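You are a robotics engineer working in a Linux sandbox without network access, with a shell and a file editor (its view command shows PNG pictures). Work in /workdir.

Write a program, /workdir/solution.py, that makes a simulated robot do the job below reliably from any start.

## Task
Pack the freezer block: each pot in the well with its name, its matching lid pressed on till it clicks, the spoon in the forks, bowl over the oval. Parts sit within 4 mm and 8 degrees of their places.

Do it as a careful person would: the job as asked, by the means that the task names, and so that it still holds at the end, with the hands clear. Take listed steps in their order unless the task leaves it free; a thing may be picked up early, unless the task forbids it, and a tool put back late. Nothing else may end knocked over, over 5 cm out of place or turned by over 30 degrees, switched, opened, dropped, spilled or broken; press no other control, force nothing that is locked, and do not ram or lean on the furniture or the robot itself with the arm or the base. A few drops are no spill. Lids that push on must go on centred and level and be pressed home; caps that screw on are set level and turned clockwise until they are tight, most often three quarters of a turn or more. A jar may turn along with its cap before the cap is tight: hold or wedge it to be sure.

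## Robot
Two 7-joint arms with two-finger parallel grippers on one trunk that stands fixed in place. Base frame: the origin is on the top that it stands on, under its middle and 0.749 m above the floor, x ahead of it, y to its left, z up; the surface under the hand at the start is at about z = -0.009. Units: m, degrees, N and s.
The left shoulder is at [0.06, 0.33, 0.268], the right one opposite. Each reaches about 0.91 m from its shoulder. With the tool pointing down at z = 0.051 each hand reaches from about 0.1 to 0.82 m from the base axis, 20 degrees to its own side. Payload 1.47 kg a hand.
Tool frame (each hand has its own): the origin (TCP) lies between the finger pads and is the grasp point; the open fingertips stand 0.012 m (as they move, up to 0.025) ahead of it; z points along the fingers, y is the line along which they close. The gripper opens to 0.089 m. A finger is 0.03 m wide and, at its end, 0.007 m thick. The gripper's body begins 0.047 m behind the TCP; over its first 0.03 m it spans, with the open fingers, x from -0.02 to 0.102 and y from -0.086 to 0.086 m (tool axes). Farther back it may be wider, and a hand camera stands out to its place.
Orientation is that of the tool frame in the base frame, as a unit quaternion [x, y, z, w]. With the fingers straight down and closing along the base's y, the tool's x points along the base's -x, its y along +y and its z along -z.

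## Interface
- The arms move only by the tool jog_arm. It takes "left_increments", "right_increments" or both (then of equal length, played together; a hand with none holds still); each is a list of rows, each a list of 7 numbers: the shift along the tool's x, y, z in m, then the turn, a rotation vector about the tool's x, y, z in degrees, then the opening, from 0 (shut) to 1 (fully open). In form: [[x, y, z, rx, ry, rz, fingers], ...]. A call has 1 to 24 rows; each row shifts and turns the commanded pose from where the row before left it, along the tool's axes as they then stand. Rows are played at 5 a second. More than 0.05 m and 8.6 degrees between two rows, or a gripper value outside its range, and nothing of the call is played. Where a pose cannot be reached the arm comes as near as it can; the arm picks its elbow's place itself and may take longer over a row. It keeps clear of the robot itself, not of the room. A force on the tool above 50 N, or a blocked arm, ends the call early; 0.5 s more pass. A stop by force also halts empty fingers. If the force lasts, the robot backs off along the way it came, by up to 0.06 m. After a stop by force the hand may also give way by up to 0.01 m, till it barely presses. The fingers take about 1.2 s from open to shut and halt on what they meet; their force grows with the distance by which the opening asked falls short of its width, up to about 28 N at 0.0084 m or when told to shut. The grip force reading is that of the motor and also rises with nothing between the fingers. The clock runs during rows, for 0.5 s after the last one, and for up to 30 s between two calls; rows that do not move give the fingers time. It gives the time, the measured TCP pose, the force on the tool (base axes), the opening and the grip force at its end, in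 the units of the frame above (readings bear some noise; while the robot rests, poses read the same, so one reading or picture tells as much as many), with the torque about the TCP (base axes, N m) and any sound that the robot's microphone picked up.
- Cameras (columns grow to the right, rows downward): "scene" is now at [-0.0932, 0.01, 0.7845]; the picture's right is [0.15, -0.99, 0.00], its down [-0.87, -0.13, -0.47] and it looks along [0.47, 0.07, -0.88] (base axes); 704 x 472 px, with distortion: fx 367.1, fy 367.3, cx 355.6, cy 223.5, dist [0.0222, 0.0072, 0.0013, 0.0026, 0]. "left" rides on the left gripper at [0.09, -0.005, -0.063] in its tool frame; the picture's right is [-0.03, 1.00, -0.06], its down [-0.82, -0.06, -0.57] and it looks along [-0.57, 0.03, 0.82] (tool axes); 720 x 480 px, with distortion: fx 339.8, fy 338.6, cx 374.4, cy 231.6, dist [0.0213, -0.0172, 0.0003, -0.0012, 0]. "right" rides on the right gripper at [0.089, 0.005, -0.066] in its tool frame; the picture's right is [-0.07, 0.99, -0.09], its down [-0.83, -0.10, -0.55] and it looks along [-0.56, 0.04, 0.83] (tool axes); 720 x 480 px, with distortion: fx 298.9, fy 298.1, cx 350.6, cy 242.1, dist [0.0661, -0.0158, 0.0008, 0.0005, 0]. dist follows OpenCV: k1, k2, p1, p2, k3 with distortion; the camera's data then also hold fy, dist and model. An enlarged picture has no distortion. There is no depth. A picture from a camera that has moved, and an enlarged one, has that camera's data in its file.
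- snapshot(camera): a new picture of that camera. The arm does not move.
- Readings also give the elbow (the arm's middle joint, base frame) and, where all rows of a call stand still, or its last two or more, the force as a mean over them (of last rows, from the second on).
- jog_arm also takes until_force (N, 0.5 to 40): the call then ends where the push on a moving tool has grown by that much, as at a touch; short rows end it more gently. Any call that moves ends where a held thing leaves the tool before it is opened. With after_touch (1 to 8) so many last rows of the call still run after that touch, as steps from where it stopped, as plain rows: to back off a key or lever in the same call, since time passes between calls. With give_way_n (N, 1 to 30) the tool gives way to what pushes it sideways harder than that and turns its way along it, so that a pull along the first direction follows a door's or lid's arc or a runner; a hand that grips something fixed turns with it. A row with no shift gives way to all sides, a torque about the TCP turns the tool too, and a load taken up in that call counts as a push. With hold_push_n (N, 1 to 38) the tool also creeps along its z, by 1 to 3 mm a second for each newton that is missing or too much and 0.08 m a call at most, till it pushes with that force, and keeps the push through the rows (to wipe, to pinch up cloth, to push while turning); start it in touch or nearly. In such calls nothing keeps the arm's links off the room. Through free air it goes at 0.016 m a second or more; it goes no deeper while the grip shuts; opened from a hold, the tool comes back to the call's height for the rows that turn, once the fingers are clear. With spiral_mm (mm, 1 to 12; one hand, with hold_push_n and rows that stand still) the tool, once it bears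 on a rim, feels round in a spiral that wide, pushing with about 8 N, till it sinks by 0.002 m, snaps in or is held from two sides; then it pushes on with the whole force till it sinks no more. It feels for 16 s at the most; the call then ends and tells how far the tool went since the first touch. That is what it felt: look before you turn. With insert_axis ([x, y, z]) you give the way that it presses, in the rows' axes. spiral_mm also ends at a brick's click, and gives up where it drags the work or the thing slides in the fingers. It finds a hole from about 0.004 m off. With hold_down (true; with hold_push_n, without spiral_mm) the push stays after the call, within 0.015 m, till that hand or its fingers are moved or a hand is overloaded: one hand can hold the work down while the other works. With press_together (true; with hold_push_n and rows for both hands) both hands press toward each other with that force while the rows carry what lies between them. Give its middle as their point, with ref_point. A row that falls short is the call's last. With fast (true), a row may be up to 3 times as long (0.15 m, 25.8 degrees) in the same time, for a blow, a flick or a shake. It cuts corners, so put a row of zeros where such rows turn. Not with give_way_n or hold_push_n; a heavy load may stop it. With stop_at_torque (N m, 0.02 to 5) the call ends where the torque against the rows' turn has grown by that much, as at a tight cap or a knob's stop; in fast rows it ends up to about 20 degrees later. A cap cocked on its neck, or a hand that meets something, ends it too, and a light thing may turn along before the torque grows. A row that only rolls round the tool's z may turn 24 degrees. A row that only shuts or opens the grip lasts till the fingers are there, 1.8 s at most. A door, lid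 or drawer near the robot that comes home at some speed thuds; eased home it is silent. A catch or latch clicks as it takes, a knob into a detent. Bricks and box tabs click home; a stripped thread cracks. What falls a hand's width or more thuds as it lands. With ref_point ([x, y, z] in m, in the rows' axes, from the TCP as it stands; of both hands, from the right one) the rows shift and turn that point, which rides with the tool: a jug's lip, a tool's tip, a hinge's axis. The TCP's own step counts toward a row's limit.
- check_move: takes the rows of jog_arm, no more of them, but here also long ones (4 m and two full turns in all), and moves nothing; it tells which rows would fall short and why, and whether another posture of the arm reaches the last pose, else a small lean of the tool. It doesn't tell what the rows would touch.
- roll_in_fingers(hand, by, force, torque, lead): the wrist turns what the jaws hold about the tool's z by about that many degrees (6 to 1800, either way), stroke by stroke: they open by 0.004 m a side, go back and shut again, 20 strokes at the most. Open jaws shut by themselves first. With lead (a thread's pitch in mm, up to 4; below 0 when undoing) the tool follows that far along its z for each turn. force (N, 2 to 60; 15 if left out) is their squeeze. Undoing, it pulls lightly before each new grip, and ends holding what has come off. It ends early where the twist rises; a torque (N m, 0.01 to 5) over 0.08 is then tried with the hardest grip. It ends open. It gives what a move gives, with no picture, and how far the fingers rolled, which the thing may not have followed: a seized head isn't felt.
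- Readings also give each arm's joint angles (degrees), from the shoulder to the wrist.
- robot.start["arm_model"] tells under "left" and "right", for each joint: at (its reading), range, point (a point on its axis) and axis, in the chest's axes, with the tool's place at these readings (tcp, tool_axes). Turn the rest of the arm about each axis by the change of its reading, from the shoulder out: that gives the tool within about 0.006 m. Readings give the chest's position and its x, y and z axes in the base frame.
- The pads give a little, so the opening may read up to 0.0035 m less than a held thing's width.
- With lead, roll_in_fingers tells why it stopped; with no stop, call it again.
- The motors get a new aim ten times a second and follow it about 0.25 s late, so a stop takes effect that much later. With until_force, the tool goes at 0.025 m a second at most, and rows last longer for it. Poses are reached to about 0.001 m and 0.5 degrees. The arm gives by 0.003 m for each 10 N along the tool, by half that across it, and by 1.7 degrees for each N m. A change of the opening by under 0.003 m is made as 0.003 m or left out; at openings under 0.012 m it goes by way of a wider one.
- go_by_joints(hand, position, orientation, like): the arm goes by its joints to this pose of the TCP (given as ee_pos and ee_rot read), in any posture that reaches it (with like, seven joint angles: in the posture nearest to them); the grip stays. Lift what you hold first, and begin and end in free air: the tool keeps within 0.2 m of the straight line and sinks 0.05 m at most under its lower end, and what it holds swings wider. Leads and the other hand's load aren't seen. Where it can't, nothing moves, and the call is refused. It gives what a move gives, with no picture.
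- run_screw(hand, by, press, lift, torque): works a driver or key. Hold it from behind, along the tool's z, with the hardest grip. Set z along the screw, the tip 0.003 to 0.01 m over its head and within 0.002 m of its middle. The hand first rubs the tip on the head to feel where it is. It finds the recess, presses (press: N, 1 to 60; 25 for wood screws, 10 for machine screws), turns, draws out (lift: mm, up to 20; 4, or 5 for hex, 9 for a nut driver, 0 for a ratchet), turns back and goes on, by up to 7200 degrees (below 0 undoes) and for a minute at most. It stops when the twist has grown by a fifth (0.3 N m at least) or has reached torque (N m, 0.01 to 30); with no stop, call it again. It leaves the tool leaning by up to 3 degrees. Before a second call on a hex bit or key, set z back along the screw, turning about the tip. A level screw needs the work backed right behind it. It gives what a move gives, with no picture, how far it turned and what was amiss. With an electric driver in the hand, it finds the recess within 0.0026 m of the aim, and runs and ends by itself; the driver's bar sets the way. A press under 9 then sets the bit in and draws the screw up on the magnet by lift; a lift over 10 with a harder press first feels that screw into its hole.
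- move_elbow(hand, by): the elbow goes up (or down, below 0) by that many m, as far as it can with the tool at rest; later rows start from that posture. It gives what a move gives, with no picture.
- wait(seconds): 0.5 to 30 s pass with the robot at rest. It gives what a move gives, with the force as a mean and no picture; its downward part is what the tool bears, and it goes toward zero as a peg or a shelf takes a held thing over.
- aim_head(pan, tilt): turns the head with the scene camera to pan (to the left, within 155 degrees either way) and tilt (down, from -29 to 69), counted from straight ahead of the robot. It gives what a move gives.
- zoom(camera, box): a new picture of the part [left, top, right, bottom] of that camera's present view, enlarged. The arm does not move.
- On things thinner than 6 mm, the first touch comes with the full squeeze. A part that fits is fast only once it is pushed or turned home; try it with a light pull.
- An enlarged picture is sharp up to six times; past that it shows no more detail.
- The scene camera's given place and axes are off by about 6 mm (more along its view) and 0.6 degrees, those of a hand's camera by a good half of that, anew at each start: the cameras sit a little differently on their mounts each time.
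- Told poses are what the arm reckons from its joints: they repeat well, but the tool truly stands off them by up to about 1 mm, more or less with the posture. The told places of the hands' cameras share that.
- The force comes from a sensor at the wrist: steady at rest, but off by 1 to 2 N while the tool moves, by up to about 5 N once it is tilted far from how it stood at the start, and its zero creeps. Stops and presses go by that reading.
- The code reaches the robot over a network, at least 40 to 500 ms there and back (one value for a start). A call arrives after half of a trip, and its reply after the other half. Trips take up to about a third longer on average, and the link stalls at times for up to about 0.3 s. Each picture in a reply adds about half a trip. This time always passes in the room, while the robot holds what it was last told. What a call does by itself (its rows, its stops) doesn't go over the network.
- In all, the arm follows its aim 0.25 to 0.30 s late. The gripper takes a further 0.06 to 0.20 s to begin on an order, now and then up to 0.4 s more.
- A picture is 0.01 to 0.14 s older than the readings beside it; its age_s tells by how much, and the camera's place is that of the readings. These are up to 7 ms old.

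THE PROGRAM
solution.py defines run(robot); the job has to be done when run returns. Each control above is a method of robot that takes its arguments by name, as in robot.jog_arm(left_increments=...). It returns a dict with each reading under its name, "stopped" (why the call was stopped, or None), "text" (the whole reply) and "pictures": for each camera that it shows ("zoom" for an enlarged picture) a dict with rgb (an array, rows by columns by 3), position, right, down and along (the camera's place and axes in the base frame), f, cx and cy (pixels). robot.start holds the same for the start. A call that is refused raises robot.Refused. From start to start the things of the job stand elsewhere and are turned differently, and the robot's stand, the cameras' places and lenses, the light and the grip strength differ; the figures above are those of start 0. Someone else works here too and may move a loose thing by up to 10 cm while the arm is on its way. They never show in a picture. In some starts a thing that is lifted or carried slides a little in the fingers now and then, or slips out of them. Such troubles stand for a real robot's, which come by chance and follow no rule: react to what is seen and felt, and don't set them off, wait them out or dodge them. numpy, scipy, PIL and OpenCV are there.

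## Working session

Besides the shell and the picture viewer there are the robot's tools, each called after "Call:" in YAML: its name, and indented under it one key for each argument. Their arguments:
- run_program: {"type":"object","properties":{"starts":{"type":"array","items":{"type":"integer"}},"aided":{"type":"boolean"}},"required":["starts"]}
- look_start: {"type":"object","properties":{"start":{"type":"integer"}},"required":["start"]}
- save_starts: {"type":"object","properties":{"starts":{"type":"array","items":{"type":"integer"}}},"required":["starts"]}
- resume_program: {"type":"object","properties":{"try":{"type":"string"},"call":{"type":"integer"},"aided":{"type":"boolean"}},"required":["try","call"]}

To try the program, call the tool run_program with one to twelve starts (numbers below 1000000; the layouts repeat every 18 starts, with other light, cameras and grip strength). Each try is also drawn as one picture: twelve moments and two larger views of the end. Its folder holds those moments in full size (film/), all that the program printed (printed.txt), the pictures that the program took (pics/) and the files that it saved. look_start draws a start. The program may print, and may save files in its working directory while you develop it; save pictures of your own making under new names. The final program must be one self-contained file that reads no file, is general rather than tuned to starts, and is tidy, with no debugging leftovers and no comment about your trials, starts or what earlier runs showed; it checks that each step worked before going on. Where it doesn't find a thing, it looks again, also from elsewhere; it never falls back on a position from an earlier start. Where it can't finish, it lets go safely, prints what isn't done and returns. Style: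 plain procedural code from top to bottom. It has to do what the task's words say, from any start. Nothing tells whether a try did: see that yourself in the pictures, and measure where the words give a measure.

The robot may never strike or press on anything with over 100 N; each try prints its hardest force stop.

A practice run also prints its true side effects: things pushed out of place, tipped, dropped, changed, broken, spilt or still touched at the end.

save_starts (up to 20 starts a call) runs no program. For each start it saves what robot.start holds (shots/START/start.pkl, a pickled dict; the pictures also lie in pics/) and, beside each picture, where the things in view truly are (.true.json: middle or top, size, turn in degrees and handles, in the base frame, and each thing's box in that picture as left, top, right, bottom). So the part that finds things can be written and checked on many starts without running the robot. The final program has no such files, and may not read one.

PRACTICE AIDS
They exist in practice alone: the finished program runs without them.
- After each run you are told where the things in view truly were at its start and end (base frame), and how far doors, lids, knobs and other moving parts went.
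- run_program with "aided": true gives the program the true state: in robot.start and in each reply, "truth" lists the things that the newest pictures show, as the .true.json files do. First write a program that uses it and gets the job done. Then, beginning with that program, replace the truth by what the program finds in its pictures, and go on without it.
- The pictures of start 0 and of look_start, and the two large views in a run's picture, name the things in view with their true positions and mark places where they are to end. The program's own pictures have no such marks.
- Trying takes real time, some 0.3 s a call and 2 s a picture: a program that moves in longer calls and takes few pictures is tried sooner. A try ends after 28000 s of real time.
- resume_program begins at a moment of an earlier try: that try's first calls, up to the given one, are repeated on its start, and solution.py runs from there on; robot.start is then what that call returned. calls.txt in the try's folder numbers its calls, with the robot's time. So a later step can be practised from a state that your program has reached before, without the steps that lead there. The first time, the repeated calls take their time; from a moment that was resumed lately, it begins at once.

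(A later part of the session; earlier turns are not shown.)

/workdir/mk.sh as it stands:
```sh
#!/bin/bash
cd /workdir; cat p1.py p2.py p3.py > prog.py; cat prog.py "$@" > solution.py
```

Call:
run_program:
  starts: [60,61,62,63,64,65,66,67,68,69,70,71]
  aided: false

```text
start 60: the program ran to its end; ended at 504 s after 354 calls; force stops 0; side effects: none; picture: runs/032_start60/film.png
truly, at the start (base frame, m): freezer block middle [0.359, 0.05, 0.017], turned -95.0 degrees; carrot pot middle [0.303, 0.288, 0.021], turned -117.0 degrees; pea pot middle [0.166, 0.064, 0.021], turned 144.0 degrees; beetroot pot middle [0.515, 0.214, 0.021], turned -104.0 degrees; pumpkin pot middle [0.429, 0.313, 0.021], turned 35.0 degrees; tomato pot middle [0.144, 0.211, 0.021], turned -3.0 degrees; lentil pot middle [0.596, 0.269, 0.021], turned -171.0 degrees; weaning spoon middle [0.402, -0.271, 0.004], turned 76.0 degrees; orange pot lid middle [0.313, -0.22, 0.003], turned 132.0 degrees; green pot lid middle [0.514, 0.044, 0.003], turned 153.0 degrees; purple pot lid middle [0.499, -0.281, 0.003], turned -150.0 degrees; yellow pot lid middle [0.312, -0.128, 0.003], turned 46.0 degrees; red pot lid middle [0.192, -0.173, 0.003], turned -78.0 degrees; brown pot lid middle [0.531, -0.13, 0.003], turned -33.0 degrees
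truly, at the end (base frame, m): freezer block middle [0.359, 0.05, 0.017], turned -95.0 degrees; carrot pot middle [0.433, 0.13, 0.03], turned -129.0 degrees; pea pot middle [0.426, 0.044, 0.03], turned 119.0 degrees; beetroot pot middle [0.419, -0.04, 0.03], turned -141.0 degrees; pumpkin pot middle [0.345, 0.136, 0.03], turned -14.0 degrees; tomato pot middle [0.338, 0.051, 0.03], turned -12.0 degrees; lentil pot middle [0.331, -0.033, 0.03], turned 141.0 degrees; weaning spoon middle [0.27, 0.059, 0.03], turned -94.0 degrees; orange pot lid middle [0.433, 0.13, 0.055], turned 142.0 degrees; green pot lid middle [0.426, 0.044, 0.055], turned 121.0 degrees; purple pot lid middle [0.419, -0.04, 0.055], turned -116.0 degrees; yellow pot lid middle [0.345, 0.136, 0.055], turned 113.0 degrees; red pot lid middle [0.338, 0.051, 0.055], turned -69.0 degrees; brown pot lid middle [0.331, -0.033, 0.055], turned -9.0 degrees
The freezer block is packed.

start 61: the program ran to its end; ended at 731 s after 381 calls; force stops 0; side effects: none; picture: runs/032_start61/film.png
truly, at the start (base frame, m): freezer block middle [0.266, -0.197, 0.011], turned 147.0 degrees; carrot pot middle [0.221, 0.063, 0.015], turned -51.0 degrees; pea pot middle [0.469, 0.074, 0.015], turned 152.0 degrees; beetroot pot middle [0.153, 0.033, 0.015], turned 145.0 degrees; pumpkin pot middle [0.381, -0.009, 0.015], turned 56.0 degrees; tomato pot middle [0.221, 0.19, 0.015], turned -75.0 degrees; lentil pot middle [0.409, 0.187, 0.015], turned 11.0 degrees; weaning spoon middle [0.518, -0.581, -0.001], turned 127.0 degrees; orange pot lid middle [0.379, -0.642, -0.002], turned -101.0 degrees; green pot lid middle [0.473, -0.148, -0.002], turned 58.0 degrees; purple pot lid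 middle [0.568, -0.283, -0.002], turned -104.0 degrees; red pot lid middle [0.396, -0.463, -0.002], turned 94.0 degrees; brown pot lid middle [0.61, -0.431, -0.002], turned -168.0 degrees; desk calendar middle [0.654, 0.34, 0.061], turned -88.0 degrees
truly, at the end (base frame, m): freezer block middle [0.264, -0.196, 0.011], turned 147.0 degrees; carrot pot middle [0.298, -0.291, 0.023], turned -110.0 degrees; pea pot middle [0.231, -0.249, 0.023], turned 108.0 degrees; beetroot pot middle [0.166, -0.204, 0.023], turned 170.0 degrees; pumpkin pot middle [0.343, -0.222, 0.023], turned 37.0 degrees; tomato pot middle [0.276, -0.179, 0.023], turned -114.0 degrees; lentil pot middle [0.21, -0.136, 0.023], turned 9.0 degrees; weaning spoon middle [0.31, -0.126, 0.023], turned 147.0 degrees; orange pot lid middle [0.298, -0.291, 0.046], turned -63.0 degrees; green pot lid middle [0.231, -0.249, 0.046], turned 25.0 degrees; purple pot lid middle [0.166, -0.204, 0.046], turned -90.0 degrees; yellow pot lid middle [0.343, -0.222, 0.046], turned 137.0 degrees; red pot lid middle [0.276, -0.179, 0.046], turned 128.0 degrees; brown pot lid middle [0.21, -0.136, 0.046], turned -106.0 degrees
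The freezer block is packed.

start 62: the program ran to its end; ended at 558 s after 383 calls; force stops 0; side effects: none; picture: runs/032_start62/film.png
truly, at the start (base frame, m): freezer block middle [0.338, 0.263, 0.012], turned -82.0 degrees; pea pot middle [0.153, 0.255, 0.016], turned -19.0 degrees; beetroot pot middle [0.497, 0.378, 0.016], turned -85.0 degrees; pumpkin pot middle [0.357, 0.604, 0.016], turned 79.0 degrees; tomato pot middle [0.552, 0.264, 0.016], turned -104.0 degrees; lentil pot middle [0.549, 0.497, 0.016], turned 71.0 degrees; weaning spoon middle [0.506, -0.142, 0.0], turned 117.0 degrees; orange pot lid middle [0.172, -0.074, -0.002], turned -150.0 degrees; green pot lid middle [0.278, 0.009, -0.002], turned -158.0 degrees; purple pot lid middle [0.516, 0.072, -0.002], turned 172.0 degrees; yellow pot lid middle [0.103, 0.037, -0.002], turned 3.0 degrees; red pot lid middle [0.512, 0.208, -0.002], turned -36.0 degrees; brown pot lid middle [0.485, -0.001, -0.002], turned -39.0 degrees; desk calendar middle [0.629, 0.739, 0.056], turned -37.0 degrees
truly, at the end (base frame, m): freezer block middle [0.338, 0.263, 0.012], turned -82.0 degrees; carrot pot middle [0.393, 0.355, 0.025], turned -48.0 degrees; pea pot middle [0.405, 0.271, 0.025], turned -58.0 degrees; beetroot pot middle [0.415, 0.187, 0.025], turned -110.0 degrees; pumpkin pot middle [0.307, 0.344, 0.025], turned 59.0 degrees; tomato pot middle [0.319, 0.26, 0.025], turned -107.0 degrees; lentil pot middle [0.33, 0.176, 0.025], turned 12.0 degrees; weaning spoon middle [0.251, 0.252, 0.025], turned -83.0 degrees; orange pot lid middle [0.393, 0.355, 0.049], turned -83.0 degrees; green pot lid middle [0.405, 0.271, 0.049], turned -137.0 degrees; purple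 pot lid middle [0.415, 0.187, 0.049], turned 176.0 degrees; yellow pot lid middle [0.307, 0.344, 0.049], turned 39.0 degrees; red pot lid middle [0.319, 0.26, 0.049], turned -54.0 degrees; brown pot lid middle [0.33, 0.176, 0.049], turned -35.0 degrees
The freezer block is packed.

start 63: the program ran to its end; ended at 527 s after 360 calls; force stops 0; side effects: none; picture: runs/032_start63/film.png
truly, at the start (base frame, m): freezer block middle [0.356, -0.235, 0.015], turned -94.0 degrees; carrot pot middle [0.514, -0.211, 0.02], turned -156.0 degrees; pea pot middle [0.677, -0.074, 0.02], turned -108.0 degrees; beetroot pot middle [0.099, 0.07, 0.02], turned -159.0 degrees; pumpkin pot middle [0.161, -0.106, 0.02], turned 94.0 degrees; tomato pot middle [0.459, 0.017, 0.02], turned -168.0 degrees; lentil pot middle [0.355, 0.037, 0.02], turned 144.0 degrees; weaning spoon middle [0.485, -0.718, 0.002], turned 79.0 degrees; orange pot lid middle [0.39, -0.589, 0.001], turned -146.0 degrees; green pot lid middle [0.372, -0.416, 0.001], turned 51.0 degrees; purple pot lid middle [0.174, -0.227, 0.001], turned 134.0 degrees; red pot lid middle [0.252, -0.563, 0.001], turned 72.0 degrees; brown pot lid middle [0.517, -0.382, 0.001], turned -98.0 degrees
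truly, at the end (base frame, m): freezer block middle [0.356, -0.235, 0.015], turned -94.0 degrees; carrot pot middle [0.43, -0.153, 0.028], turned -127.0 degrees; pea pot middle [0.424, -0.24, 0.028], turned -119.0 degrees; beetroot pot middle [0.418, -0.325, 0.028], turned 108.0 degrees; pumpkin pot middle [0.342, -0.146, 0.028], turned 65.0 degrees; tomato pot middle [0.336, -0.233, 0.028], turned 170.0 degrees; lentil pot middle [0.329, -0.319, 0.028], turned 97.0 degrees; weaning spoon middle [0.266, -0.228, 0.028], turned -94.0 degrees; orange pot lid middle [0.43, -0.153, 0.053], turned -58.0 degrees; green pot lid middle [0.424, -0.24, 0.053], turned 78.0 degrees; purple pot lid middle [0.418, -0.325, 0.053], turned 89.0 degrees; yellow pot lid middle [0.342, -0.146, 0.053], turned 105.0 degrees; red pot lid middle [0.336, -0.233, 0.053], turned 142.0 degrees; brown pot lid middle [0.329, -0.319, 0.053], turned -84.0 degrees
The freezer block is packed.

start 64: the program ran to its end; ended at 600 s after 365 calls; force stops 0; side effects: none; picture: runs/032_start64/film.png
truly, at the start (base frame, m): freezer block middle [0.237, -0.001, 0.017], turned 91.0 degrees; carrot pot middle [0.271, 0.295, 0.022], turned 2.0 degrees; pea pot middle [0.409, 0.158, 0.022], turned -58.0 degrees; beetroot pot middle [0.472, 0.059, 0.022], turned -78.0 degrees; pumpkin pot middle [0.2, 0.195, 0.022], turned -146.0 degrees; tomato pot middle [0.314, 0.188, 0.022], turned -55.0 degrees; lentil pot middle [0.388, 0.284, 0.022], turned -32.0 degrees; weaning spoon middle [0.389, -0.374, 0.005], turned 153.0 degrees; orange pot lid middle [0.51, -0.159, 0.004], turned 146.0 degrees; green pot lid middle [0.162, -0.228, 0.004], turned -102.0 degrees; purple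 pot lid middle [0.276, -0.251, 0.004], turned -85.0 degrees; yellow pot lid middle [0.464, -0.235, 0.004], turned -130.0 degrees; red pot lid middle [0.399, -0.094, 0.004], turned -39.0 degrees; brown pot lid middle [0.482, -0.024, 0.004], turned 152.0 degrees
truly, at the end (base frame, m): freezer block middle [0.236, -0.001, 0.017], turned 91.0 degrees; carrot pot middle [0.173, -0.086, 0.031], turned -60.0 degrees; pea pot middle [0.171, -0.002, 0.031], turned -105.0 degrees; beetroot pot middle [0.169, 0.083, 0.031], turned -45.0 degrees; pumpkin pot middle [0.259, -0.086, 0.031], turned -158.0 degrees; tomato pot middle [0.258, 0.0, 0.031], turned -52.0 degrees; lentil pot middle [0.256, 0.085, 0.031], turned -79.0 degrees; weaning spoon middle [0.326, 0.0, 0.031], turned 91.0 degrees; orange pot lid middle [0.173, -0.086, 0.055], turned -178.0 degrees; green pot lid middle [0.171, -0.002, 0.055], turned -98.0 degrees; purple pot lid middle [0.169, 0.083, 0.055], turned -64.0 degrees; yellow pot lid middle [0.259, -0.086, 0.055], turned -97.0 degrees; red pot lid middle [0.258, 0.0, 0.055], turned -3.0 degrees; brown pot lid middle [0.256, 0.085, 0.055], turned -162.0 degrees
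The freezer block is packed.

start 65: the program ran to its end; ended at 525 s after 366 calls; force stops 0; side effects: none; picture: runs/032_start65/film.png
truly, at the start (base frame, m): freezer block middle [0.387, 0.029, 0.015], turned 137.0 degrees; carrot pot middle [0.584, 0.248, 0.019], turned 177.0 degrees; pea pot middle [0.389, 0.482, 0.019], turned 129.0 degrees; beetroot pot middle [0.277, 0.432, 0.019], turned -48.0 degrees; pumpkin pot middle [0.551, 0.356, 0.019], turned 160.0 degrees; tomato pot middle [0.471, 0.198, 0.019], turned -38.0 degrees; lentil pot middle [0.54, 0.116, 0.019], turned 111.0 degrees; weaning spoon middle [-0.072, -0.12, 0.004], turned -15.0 degrees; orange pot lid middle [0.23, 0.19, 0.003], turned 33.0 degrees; green pot lid middle [0.237, -0.074, 0.003], turned 170.0 degrees; purple pot lid middle [0.09, 0.116, 0.003], turned -29.0 degrees; yellow pot lid middle [0.138, -0.028, 0.003], turned 90.0 degrees; red pot lid middle [0.365, -0.16, 0.003], turned 122.0 degrees; brown pot lid middle [0.281, -0.329, 0.003], turned -59.0 degrees
truly, at the end (base frame, m): freezer block middle [0.386, 0.026, 0.015], turned 137.0 degrees; carrot pot middle [0.403, -0.07, 0.027], turned 139.0 degrees; pea pot middle [0.347, -0.018, 0.027], turned 52.0 degrees; beetroot pot middle [0.29, 0.035, 0.027], turned -117.0 degrees; pumpkin pot middle [0.457, -0.013, 0.027], turned 122.0 degrees; tomato pot middle [0.4, 0.039, 0.027], turned -46.0 degrees; lentil pot middle [0.344, 0.092, 0.027], turned 130.0 degrees; weaning spoon middle [0.44, 0.086, 0.027], turned 137.0 degrees; orange pot lid middle [0.403, -0.07, 0.049], turned -12.0 degrees; green pot lid middle [0.347, -0.018, 0.049], turned -175.0 degrees; purple pot lid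 middle [0.29, 0.035, 0.049], turned -51.0 degrees; yellow pot lid middle [0.457, -0.013, 0.049], turned 124.0 degrees; red pot lid middle [0.4, 0.039, 0.049], turned 142.0 degrees; brown pot lid middle [0.344, 0.092, 0.049], turned -25.0 degrees
The freezer block is packed.

start 66: the program ran to its end; ended at 658 s after 438 calls; force stops 0; side effects: none; picture: runs/032_start66/film.png
truly, at the start (base frame, m): freezer block middle [0.256, -0.019, 0.014], turned -91.0 degrees; carrot pot middle [0.219, 0.311, 0.019], turned 70.0 degrees; pea pot middle [0.013, 0.147, 0.019], turned -71.0 degrees; beetroot pot middle [0.337, 0.195, 0.019], turned -161.0 degrees; pumpkin pot middle [0.491, 0.323, 0.019], turned -91.0 degrees; tomato pot middle [0.449, 0.185, 0.019], turned -133.0 degrees; lentil pot middle [0.537, -0.056, 0.019], turned 92.0 degrees; weaning spoon middle [0.39, -0.478, 0.002], turned -128.0 degrees; orange pot lid middle [0.432, -0.28, 0.001], turned 118.0 degrees; green pot lid middle [0.328, -0.252, 0.001], turned 35.0 degrees; purple pot lid middle [0.201, -0.422, 0.001], turned 123.0 degrees; yellow pot lid middle [0.582, -0.254, 0.001], turned -77.0 degrees; red pot lid middle [0.227, -0.241, 0.001], turned -103.0 degrees; brown pot lid middle [0.455, -0.077, 0.001], turned -44.0 degrees
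truly, at the end (base frame, m): freezer block middle [0.254, -0.02, 0.014], turned -91.0 degrees; carrot pot middle [0.32, 0.062, 0.027], turned 56.0 degrees; pea pot middle [0.319, -0.022, 0.027], turned -26.0 degrees; beetroot pot middle [0.317, -0.104, 0.027], turned 166.0 degrees; pumpkin pot middle [0.235, 0.064, 0.027], turned -143.0 degrees; tomato pot middle [0.233, -0.021, 0.027], turned -165.0 degrees; lentil pot middle [0.232, -0.104, 0.027], turned 81.0 degrees; weaning spoon middle [0.168, -0.018, 0.027], turned -91.0 degrees; orange pot lid middle [0.32, 0.062, 0.051], turned -143.0 degrees; green pot lid middle [0.319, -0.022, 0.051], turned 50.0 degrees; purple pot lid middle [0.317, -0.104, 0.051], turned -161.0 degrees; yellow pot lid middle [0.235, 0.064, 0.051], turned 1.0 degrees; red pot lid middle [0.233, -0.021, 0.051], turned -90.0 degrees; brown pot lid middle [0.232, -0.104, 0.051], turned -57.0 degrees
The freezer block is packed.

start 67: the program ran to its end; ended at 650 s after 411 calls; force stops 1, the hardest at 50 N; side effects: none; picture: runs/032_start67/film.png
truly, at the start (base frame, m): freezer block middle [0.286, -0.137, 0.015], turned 164.0 degrees; carrot pot middle [0.218, 0.07, 0.02], turned -5.0 degrees; pea pot middle [0.288, 0.046, 0.02], turned -77.0 degrees; beetroot pot middle [-0.002, 0.124, 0.02], turned -166.0 degrees; pumpkin pot middle [0.349, 0.233, 0.02], turned -22.0 degrees; tomato pot middle [0.244, 0.23, 0.02], turned 33.0 degrees; lentil pot middle [0.388, 0.085, 0.02], turned -133.0 degrees; weaning spoon middle [-0.053, -0.441, 0.004], turned 1.0 degrees; orange pot lid middle [-0.051, -0.234, 0.003], turned -76.0 degrees; green pot lid middle [0.324, -0.499, 0.003], turned 34.0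 degrees; purple pot lid middle [0.04, -0.131, 0.003], turned 31.0 degrees; red pot lid middle [0.264, -0.352, 0.003], turned -146.0 degrees; brown pot lid middle [0.47, -0.406, 0.003], turned 14.0 degrees
truly, at the end (base frame, m): freezer block middle [0.287, -0.138, 0.015], turned 164.0 degrees; carrot pot middle [0.346, -0.219, 0.028], turned -47.0 degrees; pea pot middle [0.271, -0.197, 0.028], turned -88.0 degrees; beetroot pot middle [0.194, -0.174, 0.028], turned 173.0 degrees; pumpkin pot middle [0.369, -0.141, 0.028], turned -55.0 degrees; tomato pot middle [0.293, -0.119, 0.028], turned 8.0 degrees; lentil pot middle [0.217, -0.096, 0.028], turned -151.0 degrees; weaning spoon middle [0.311, -0.058, 0.028], turned 164.0 degrees; orange pot lid middle [0.346, -0.219, 0.051], turned 164.0 degrees; green pot lid middle [0.271, -0.197, 0.051], turned 93.0 degrees; purple pot lid middle [0.194, -0.174, 0.051], turned 14.0 degrees; yellow pot lid middle [0.369, -0.141, 0.051], turned -156.0 degrees; red pot lid middle [0.293, -0.119, 0.051], turned -109.0 degrees; brown pot lid middle [0.217, -0.096, 0.051], turned 73.0 degrees
The freezer block is packed.

start 68: the program ran to its end; ended at 663 s after 382 calls; force stops 0; side effects: none; picture: runs/032_start68/film.png
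truly, at the start (base frame, m): freezer block middle [0.391, -0.058, 0.011], turned -75.0 degrees; carrot pot middle [0.155, 0.178, 0.016], turned 113.0 degrees; pea pot middle [0.449, 0.148, 0.016], turned 98.0 degrees; beetroot pot middle [0.259, 0.359, 0.016], turned 136.0 degrees; pumpkin pot middle [0.302, 0.145, 0.016], turned -116.0 degrees; tomato pot middle [0.599, 0.174, 0.016], turned 98.0 degrees; lentil pot middle [0.425, 0.211, 0.016], turned -30.0 degrees; weaning spoon middle [0.528, -0.445, 0.0], turned -80.0 degrees; orange pot lid middle [0.291, -0.266, -0.001], turned 6.0 degrees; green pot lid middle [0.613, -0.24, -0.001], turned -129.0 degrees; purple pot lid middle [0.546, -0.029, -0.001], turned 10.0 degrees; yellow pot lid middle [0.183, -0.138, -0.001], turned -142.0 degrees; red pot lid middle [0.372, -0.504, -0.001], turned 175.0 degrees; brown pot lid middle [0.431, -0.307, -0.001], turned 113.0 degrees
truly, at the end (base frame, m): freezer block middle [0.389, -0.061, 0.011], turned -75.0 degrees; carrot pot middle [0.429, 0.033, 0.024], turned 100.0 degrees; pea pot middle [0.451, -0.044, 0.024], turned 82.0 degrees; beetroot pot middle [0.472, -0.124, 0.024], turned 79.0 degrees; pumpkin pot middle [0.349, 0.012, 0.024], turned -110.0 degrees; tomato pot middle [0.37, -0.066, 0.024], turned 84.0 degrees; lentil pot middle [0.391, -0.144, 0.024], turned -41.0 degrees; weaning spoon middle [0.307, -0.083, 0.024], turned -75.0 degrees; orange pot lid middle [0.429, 0.033, 0.048], turned 1.0 degrees; green pot lid middle [0.451, -0.044, 0.048], turned -73.0 degrees; purple pot lid middle [0.472, -0.124, 0.048], turned -2.0 degrees; yellow pot lid middle [0.349, 0.012, 0.048], turned -111.0 degrees; red pot lid middle [0.37, -0.066,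 0.048], turned -111.0 degrees; brown pot lid middle [0.391, -0.144, 0.048], turned 172.0 degrees
The freezer block is packed.

start 69: the program ran to its end; ended at 569 s after 399 calls; force stops 0; side effects: none; picture: runs/032_start69/film.png
truly, at the start (base frame, m): freezer block middle [0.276, 0.13, 0.016], turned -179.0 degrees; carrot pot middle [0.482, 0.208, 0.02], turned -81.0 degrees; pea pot middle [0.083, 0.087, 0.02], turned -18.0 degrees; beetroot pot middle [0.511, 0.307, 0.02], turned 113.0 degrees; pumpkin pot middle [0.331, 0.393, 0.02], turned -11.0 degrees; lentil pot middle [0.429, -0.018, 0.02], turned -55.0 degrees; weaning spoon middle [0.388, -0.276, 0.005], turned 26.0 degrees; orange pot lid middle [0.431, -0.115, 0.004], turned -163.0 degrees; green pot lid middle [0.127, -0.026, 0.004], turned -101.0 degrees; purple pot lid middle [0.223, -0.36, 0.004], turned -127.0 degrees; yellow pot lid middle [0.283, -0.016, 0.004], turned -83.0 degrees; red pot lid middle [0.113, -0.227, 0.004], turned -118.0 degrees; brown pot lid middle [0.197, -0.267, 0.004], turned -31.0 degrees; desk calendar middle [0.556, 0.559, 0.068], turned -93.0 degrees
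truly, at the end (base frame, m): freezer block middle [0.276, 0.13, 0.016], turned -179.0 degrees; carrot pot middle [0.354, 0.072, 0.028], turned -92.0 degrees; pea pot middle [0.278, 0.071, 0.028], turned -45.0 degrees; beetroot pot middle [0.202, 0.072, 0.028], turned 84.0 degrees; pumpkin pot middle [0.353, 0.15, 0.028], turned -57.0 degrees; tomato pot middle [0.277, 0.15, 0.028], turned 107.0 degrees; lentil pot middle [0.201, 0.148, 0.028], turned -38.0 degrees; weaning spoon middle [0.275, 0.21, 0.028], turned -179.0 degrees; orange pot lid middle [0.354, 0.072, 0.05], turned -159.0 degrees; green pot lid middle [0.278, 0.071, 0.05], turned -86.0 degrees; purple pot lid middle [0.202, 0.072, 0.05], turned -71.0 degrees; yellow pot lid middle [0.353, 0.15, 0.05], turned -51.0 degrees; red pot lid middle [0.277, 0.15, 0.05], turned -158.0 degrees; brown pot lid middle [0.201, 0.148, 0.05], turned -88.0 degrees
The freezer block is packed.

start 70: the program ran to its end; ended at 595 s after 382 calls; force stops 0; side effects: none; picture: runs/032_start70/film.png
truly, at the start (base frame, m): freezer block middle [0.361, -0.074, 0.018], turned -86.0 degrees; carrot pot middle [0.585, 0.056, 0.022], turned 18.0 degrees; pea pot middle [0.206, 0.106, 0.022], turned -105.0 degrees; beetroot pot middle [0.319, 0.16, 0.022], turned 169.0 degrees; pumpkin pot middle [0.536, -0.045, 0.022], turned -17.0 degrees; tomato pot middle [0.216, -0.088, 0.022], turned 153.0 degrees; lentil pot middle [0.367, 0.313, 0.022], turned -60.0 degrees; weaning spoon middle [0.512, -0.442, 0.006], turned 74.0 degrees; orange pot lid middle [0.358, -0.527, 0.005], turned -179.0 degrees; green pot lid middle [0.179, -0.241, 0.005], turned -110.0 degrees; yellow pot lid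 middle [0.392, -0.364, 0.005], turned -153.0 degrees; red pot lid middle [0.538, -0.116, 0.005], turned -70.0 degrees; brown pot lid middle [0.544, -0.23, 0.005], turned 174.0 degrees
truly, at the end (base frame, m): freezer block middle [0.36, -0.074, 0.018], turned -86.0 degrees; carrot pot middle [0.419, 0.011, 0.03], turned -2.0 degrees; pea pot middle [0.424, -0.071, 0.03], turned -132.0 degrees; beetroot pot middle [0.429, -0.15, 0.03], turned 148.0 degrees; pumpkin pot middle [0.336, 0.006, 0.03], turned -26.0 degrees; tomato pot middle [0.341, -0.075, 0.03], turned 165.0 degrees; lentil pot middle [0.346, -0.155, 0.03], turned -102.0 degrees; weaning spoon middle [0.276, -0.079, 0.03], turned -86.0 degrees; orange pot lid middle [0.419, 0.011, 0.054], turned -54.0 degrees; green pot lid middle [0.424, -0.071, 0.054], turned -78.0 degrees; purple pot lid middle [0.429, -0.15, 0.054], turned 144.0 degrees; yellow pot lid middle [0.336, 0.006, 0.054], turned -93.0 degrees; red pot lid middle [0.341, -0.075, 0.054], turned -50.0 degrees; brown pot lid middle [0.346, -0.155, 0.054], turned 178.0 degrees
The freezer block is packed.

start 71: the program ran to its end; ended at 605 s after 353 calls; force stops 0; side effects: none; picture: runs/032_start71/film.png
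truly, at the start (base frame, m): freezer block middle [0.384, 0.01, 0.011], turned -85.0 degrees; carrot pot middle [0.572, -0.05, 0.016], turned -115.0 degrees; pea pot middle [0.073, 0.229, 0.016], turned 156.0 degrees; beetroot pot middle [0.218, -0.084, 0.016], turned 154.0 degrees; pumpkin pot middle [0.318, 0.381, 0.016], turned 162.0 degrees; tomato pot middle [0.46, 0.271, 0.016], turned -4.0 degrees; lentil pot middle [0.23, 0.245, 0.016], turned -172.0 degrees; weaning spoon middle [0.399, -0.243, -0.001], turned 81.0 degrees; orange pot lid middle [0.295, -0.217, -0.002], turned -157.0 degrees; green pot lid middle [0.612, -0.134, -0.002], turned 99.0 degrees; purple pot lid middle [0.388, -0.468, -0.002], turned -93.0 degrees; yellow pot lid middle [0.592, -0.23, -0.002], turned -156.0 degrees; red pot lid middle [0.14, 0.033, -0.002], turned 105.0 degrees; brown pot lid middle [0.139, -0.251, -0.002], turned -97.0 degrees
truly, at the end (base frame, m): freezer block middle [0.384, 0.01, 0.011], turned -85.0 degrees; carrot pot middle [0.443, 0.102, 0.025], turned -127.0 degrees; pea pot middle [0.451, 0.016, 0.025], turned -166.0 degrees; beetroot pot middle [0.458, -0.07, 0.025], turned 180.0 degrees; pumpkin pot middle [0.355, 0.095, 0.025], turned 109.0 degrees; tomato pot middle [0.363, 0.009, 0.025], turned -25.0 degrees; lentil pot middle [0.37, -0.079, 0.025], turned 165.0 degrees; weaning spoon middle [0.293, 0.003, 0.025], turned -85.0 degrees; orange pot lid middle [0.443, 0.102, 0.049], turned -134.0 degrees; green pot lid middle [0.451, 0.016, 0.049], turned 135.0 degrees; purple pot lid middle [0.458, -0.07, 0.049], turned -12.0 degrees; yellow pot lid middle [0.355, 0.095, 0.049], turned -108.0 degrees; red pot lid middle [0.363, 0.009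, 0.049], turned 94.0 degrees; brown pot lid middle [0.37, -0.079, 0.049], turned -66.0 degrees
The freezer block is packed.
```

```bash
cd /workdir; cp solution.py final_032.py; ls runs/032_start67 | head; head -c 900 runs/032_start67/calls.txt; echo; for s in $(seq 60 71); do f=runs/032_start$s/calls.txt; echo "$s snap=$(grep -ci 'snap\b' $f) thud=$(grep -ci thud $f) left=$(grep -ciE 'left the|slip|leaves' $f) blocked=$(grep -ci blocked $f)"; done
```

```text
calls.txt
film
film.png
pics
printed.txt
solution.py
1 0.1 s snapshot
2 0.5 s snapshot
3 0.8 s snapshot
4 4.4 s go_by_joints
5 8.1 s go_by_joints
6 8.3 s snapshot
7 8.6 s snapshot
8 8.9 s snapshot
9 9.2 s snapshot
10 9.9 s zoom
11 13.5 s go_by_joints
12 13.7 s snapshot
13 15.4 s go_by_joints
14 15.6 s snapshot
15 17.0 s jog_arm
16 19.9 s go_by_joints
17 20.1 s snapshot
18 23.3 s go_by_joints
19 23.4 s snapshot
20 24.8 s jog_arm
21 26.5 s go_by_joints
22 26.6 s snapshot
23 30.0 s go_by_joints
24 31.2 s go_by_joints
25 34.0 s go_by_joints
26 34.1 s snapshot
27 36.0 s go_by_joints
28 36.2 s snapshot
29 37.6 s jog_arm
30 42.1 s go_by_joints
31 42.3 s snapshot
32 43.6 s jog_arm
33 45.2 s go_by_joints
34 45.4 s snapshot
35 47.4 s go_by_joints
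36 50.4 s go_by_joints
37 50.5 s snapshot
38 50.9 s zoom
39 51.3 s zoom
40 51.7 s zoom
41 52.0 s zoom
42 52.4 s zoom
43 52.7 s zoom
44 53.1 s zoom
45 53.4 s zoom
46 53.8 s zoom
47 54.1 s zoom
48 54.5 s zoom
60 snap=0 thud=0 left=0 blocked=0
61 snap=0 thud=0 left=0 blocked=0
62 snap=0 thud=0 left=0 blocked=0
63 snap=0 thud=0 left=0 blocked=0
64 snap=0 thud=0 left=0 blocked=0
65 snap=0 thud=0 left=0 blocked=0
66 snap=0 thud=0 left=0 blocked=0
67 snap=0 thud=0 left=0 blocked=0
68 snap=0 thud=0 left=0 blocked=0
69 snap=0 thud=0 left=0 blocked=0
70 snap=0 thud=0 left=0 blocked=0
71 snap=0 thud=0 left=0 blocked=0
```

View /workdir/runs/032_start67/film.png

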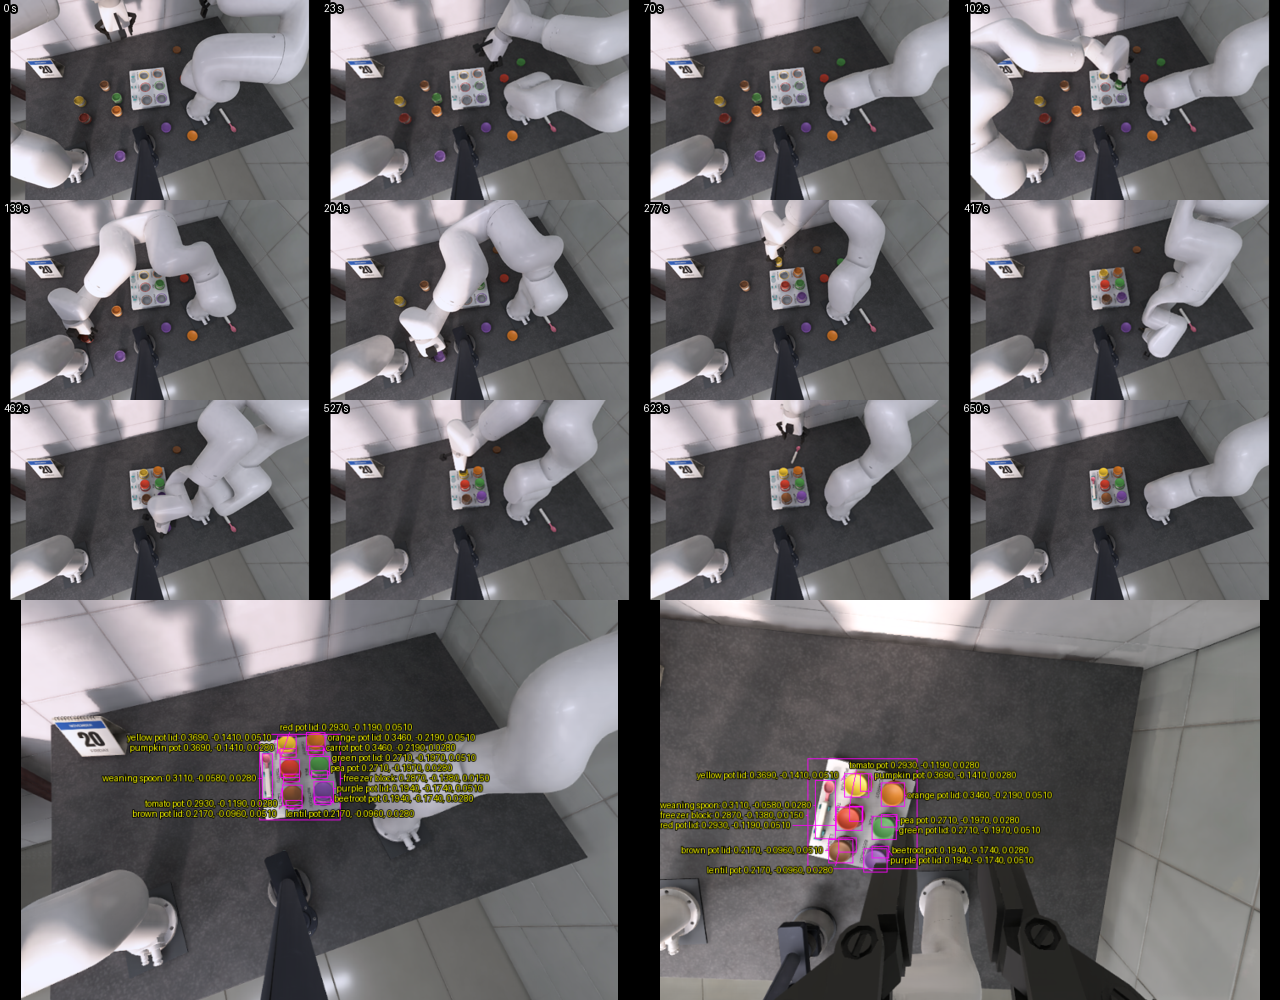

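```bash
cd /workdir && awk '{$1="";$2="";$3="";print}' runs/032_start6*/calls.txt runs/032_start7*/calls.txt | sort | uniq -c | sort -rn | head -20; cat dev.py; cat story.py
```

```text
   2089    jog_arm
   1136    snapshot
    685    go_by_joints
    402    check_move
    257    zoom


# ---- development harness
import pickle as _pk, time as _time, traceback as _tb
_LOG=[]; _T={}; _OUT=[]; _N=[0]; _W=[None]
def _say(*a): _OUT.append('%d %.0fs '%(_N[0],_W[0].reading['time_s'])+' '.join(str(x) for x in a))
def _tname(t): return 'weaning spoon' if t.kind=='spoon' else FOODS[t.colour]+' pot' if t.kind=='pot' else t.colour+' pot lid'
def _mm(v): return np.round(np.array(v)*1e3,1).tolist()
def _where(t):
    if t.pose is None: return name_of(t)+' ?'
    s='%s %s tilt %.1f'%(name_of(t),_mm(t.pose[:3,3]),tilt_of(t.pose))+(' TUMBLED' if t.tumbled else '')
    T=_T.get(_tname(t))
    if T: s+=' err %s truetilt %s'%(_mm(t.pose[:3,3]-T['centre']),T['tilt'])+(' yawerr %.1f'%wrap(azimuth(t.pose[:,0])-T['yaw']) if t.kind=='spoon' else '')
    return s
def _hand(w,h):
    r=w.reading; return '%s %s w%.1f F%s J%s'%(h,_mm(r[h+'_ee_pos']),1e3*r[h+'_width'],r[h+'_contact_force'],np.round(r[h+'_joint angles']).astype(int).tolist())
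def _after(name,f):
    g=globals()[name]
    def wrapped(*a,**k):
        r=g(*a,**k); f(r,*a,**k); return r
    globals()[name]=wrapped
def _call(r,w,name,**k):
    _W[0]=w; _N[0]+=1
    for t in r.get('truth') or []: _T[t['name']]=t
    _LOG.append((name,k,{a:({c:{x:y for x,y in p.items() if x!='rgb'} for c,p in b.items()} if a=='pictures' else b) for a,b in r.items()}))
    if r.get('heard'): _say('   HEARD',r['heard'])
    if r.get('stopped') and 'as much as' not in r['stopped']: _say('   STOP',r['stopped'][:220])
    if name=='check_move' and 'fall short' in r['text']: _say('   short',r['text'][r['text'].index('fall short'):][:170].replace('\n',' '))
    if name=='jog_arm' and 'out of reach' in r['text']: _say('   OUT OF REACH')
_after('call',_call)
_FIT=[0,0]
_after('fit_pose',lambda r,*a,**k:_FIT.__setitem__(1,r[0]))
_after('fit_pose',lambda r,*a,**k:_FIT.__setitem__(0,round(float(r[1]),2)))
_after('move',lambda r,w,h,g,step=0,**k:(k or not r) and _say('   move',r,{a:b for a,b in k.items() if a!='insert_axis'},_hand(w,h),'off',_mm((measured(w,h)-g[-1])[:3,3])))
_after('adjust_cameras',lambda r,w,s:_say('adjust',len(r),''.join(v.camera[0] for v,_ in s),np.round([np.median(abs(ring_errors(*x,w.block,w.scale))) for x in s],2).tolist(),_mm(w.block[:3,3]),round(w.scale,4),'table',_mm(w.table),_T.get('freezer block',{}).get('foot_top_z'),{c:_mm(m[:3,3]) for c,m in w.mount.items()}))
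_after('sight_things',lambda r,w,v,k:r and _say('  sight',v.camera,[(s.kind,np.round(s.pose[:2,3],2).tolist(),round(float(s.misfit),2),round(np.angle(s.tint,deg=True)),round(float(abs(s.tint)),2)) for s in r]))
_after('notice_moves',lambda r,w,v:r and _say('  MOVED',[_where(t) for t in located(w) if not t.packed and norm(t.pose[:2,3]-_P.get(name_of(t),0))>.02]))
_P={}
_nm=notice_moves
def notice_moves(w,v):
    _P.update({name_of(t):t.pose[:2,3].copy() for t in located(w)}); return _nm(w,v)
_after('check_seats',lambda r,w,T,v:v or _say('CHECK',[name_of(t) for t in w.things if not t.packed]))
_after('conclude',lambda r,w,s,v:s.checked and _say('  CLOSE',len(v),s.kind,_mm(s.pose[:2,3]),{k:round(float(f[1]),2) for k,f in s.fits.items()},round(np.angle(s.tint,deg=True)),round(float(abs(s.tint)),2)))
_after('survey',lambda r,w,*a:[_say(' survey',_where(t)) for t in w.things if not t.packed])
_after('plan_pick',lambda r,w,t:_say('PLAN',name_of(t),r and (r[0],np.round(polar_of(*r[:2]),2).tolist())))
_after('track',lambda r,w,h,t:_say('  track',_where(t),_FIT[0]))
_after('pick',lambda r,w,h,t,g:_say('  pick',r,_hand(w,h)))
_after('held_pose',lambda r,w,h,t,held,v:_say('  held',_mm(r[:3,3]),'change',_mm((r-held)[:3,3]),np.round(norm(turn_between(r,held)),1),_where(t),_FIT[0]))
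_after('follow_block',lambda r,w,v:_say('  block',r,_mm(w.block[:3,3]),round(azimuth(w.block[:,0]),2)))
_after('insert',lambda r,w,h,t,g,a:_say('  insert',r,'off seat',_mm((measured(w,h)-g)[:3,3])))
_after('inspect',lambda r,w,t:_say('  INSPECT',r,_where(t),_FIT[0]))
_after('touch_top',lambda r,w,t,x,l:_say('  touch',x,r[0],_mm(r[1])))
_after('hand_over',lambda r,w,h,t:_say('  HANDOVER',h,r,t.held,_hand(w,r)))
_after('drag_clear',lambda r,w,t:_say('  DRAG',r,_where(t)))
_after('set_fingers',lambda r,w,h,x:(x==SPREAD_WIDTH or abs(tilt_of(w.aim[h])-90)<9) and _say('   fingers',_mm(x),_hand(w,h)))
_after('lift_by_hollow',lambda r,w,t:_say('  HOLLOW',r,_FIT[0]))
_after('press_lid',lambda r,w,t:_say('  press',r,t.clicked))
_after('looks_seated',lambda r,w,t,v:_say('  looks',r,_mm((_FIT[1]-seat_of(w,t))[:3,3]),_where(t),_FIT[0]))
_after('pack',lambda r,w,t:_say('PACKED' if r else 'FAILED',_where(t)))
_after('place_walls',lambda r,w:_say('walls',np.round(azimuth(w.walls[0].T)),w.walls[1]))
_CL=[-1]
_after('swing_to',lambda r,w,h,g:r or _say('  SWING FAILED',np.round(polar_of(h,g),2).tolist(),_hand(w,h)))
def _drift(r,w,name,**k):
    if name=='jog_arm':
        h='left' if 'left_increments' in k else 'right'; e=np.array(r[h+'_elbow']); d=norm(e-posture(h,measured(w,h)).elbow); o=overhang(w,e)
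        if (d>.12 or (o>-.05 and h=='right')) and len(k[h+'_increments'])>3: _say('   DRIFT %s %.2f overhang %.2f'%(h,d,o),np.round(r[h+'_joint angles']).astype(int).tolist())
_after('call',_drift)
_SNAP=[]
def _snap(name):
    import zlib
    g=globals()[name]
    def wrapped(w,*a):
        d={k:v for k,v in vars(w).items() if k not in('robot','reading')}; d['reading']={k:v for k,v in w.reading.items() if k!='pictures'}
        b=[SimpleNamespace(view=x.camera) if hasattr(x,'rgb') else x for x in a]
        _SNAP.append((name,_N[0],zlib.compress(_pk.dumps((d,b,dict(_T))),1)))
        return g(w,*a)
    globals()[name]=wrapped
for _n in ('track','held_pose','looks_seated','inspect','plan_pick','find_again','deliver','insert','follow_block','pack','take'): _snap(_n)
_call0=call
def call(w,name,**k):
    try: return _call0(w,name,**k)
    except w.robot.Refused as e: _say('   REFUSED',name,str(e)[:200]); raise
_run=run
def run(robot):
    try: _run(robot)
    except Exception: _OUT.append(_tb.format_exc()); print(_tb.format_exc()[-900:])
    finally:
        open('log.txt','w').write('\n'.join(_OUT)+'\n')
        _pk.dump(({a:b for a,b in robot.start.items() if a!='pictures'},_LOG),open('log.pkl','wb')); _pk.dump(_SNAP,open('snap.pkl','wb'))
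        print('calls',_N[0],'cpu',round(_time.process_time()))
import re,sys
for run in sys.argv[1:]:
    print('==',run); out=[]
    for l in open(f'runs/{run}/log.txt'):
        n=l.split()[0]
        if 'SPOILT' in l: out.append(f'DROP{l.split()[-1]}@{n}')
        elif 'PLAN' in l: out.append('NOPLAN' if 'None' in l else 'P'+re.search(r"\('(.)",l)[1]+str(round(float(l.split(',')[-2]))))
        elif 'INSPECT' in l:
            m=re.search(r'tilt ([\d.]+).* err (\[.*\]) truetilt (\d+)',l)
            out.append(f'i@{n}:%d/%s'%(float(m[1]),m[3])+('E' if max(map(abs,eval(m[2])))>3 else '') if m else (f'i@{n}' if 'INSPECT True' in l else f'iFAIL@{n}'))
        elif 'HANDOVER' in l or 'DRAG' in l: out.append('_'.join(l.split()[2:6])+'@'+n)
        elif ' touch 0 ' in l: out.append('t'+l.split()[-1])
        elif ' pick False' in l: out.append('pickF')
        elif ' insert False' in l: out.append('insF')
        elif ' press False' in l: out.append('pressF')
        elif 'MOVED' in l: out.append('MOVED')
        elif 'left the tool' in l: out.append('SLIP')
        elif 'SWING' in l or 'REFUSED' in l or 'blocked' in l or 'DRIFT' in l: out.append(l.split()[2]+'@'+n)
        elif 'PACKED' in l or 'FAILED' in l:
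            if len(out)>1 or 'FAILED' in l: print(*l.split()[2:5],'|',' '.join(out)[:420])
            out=[]
```

```bash
cd /workdir && ./mk.sh dev.py && wc -l solution.py
```

```text
1826 solution.py
```

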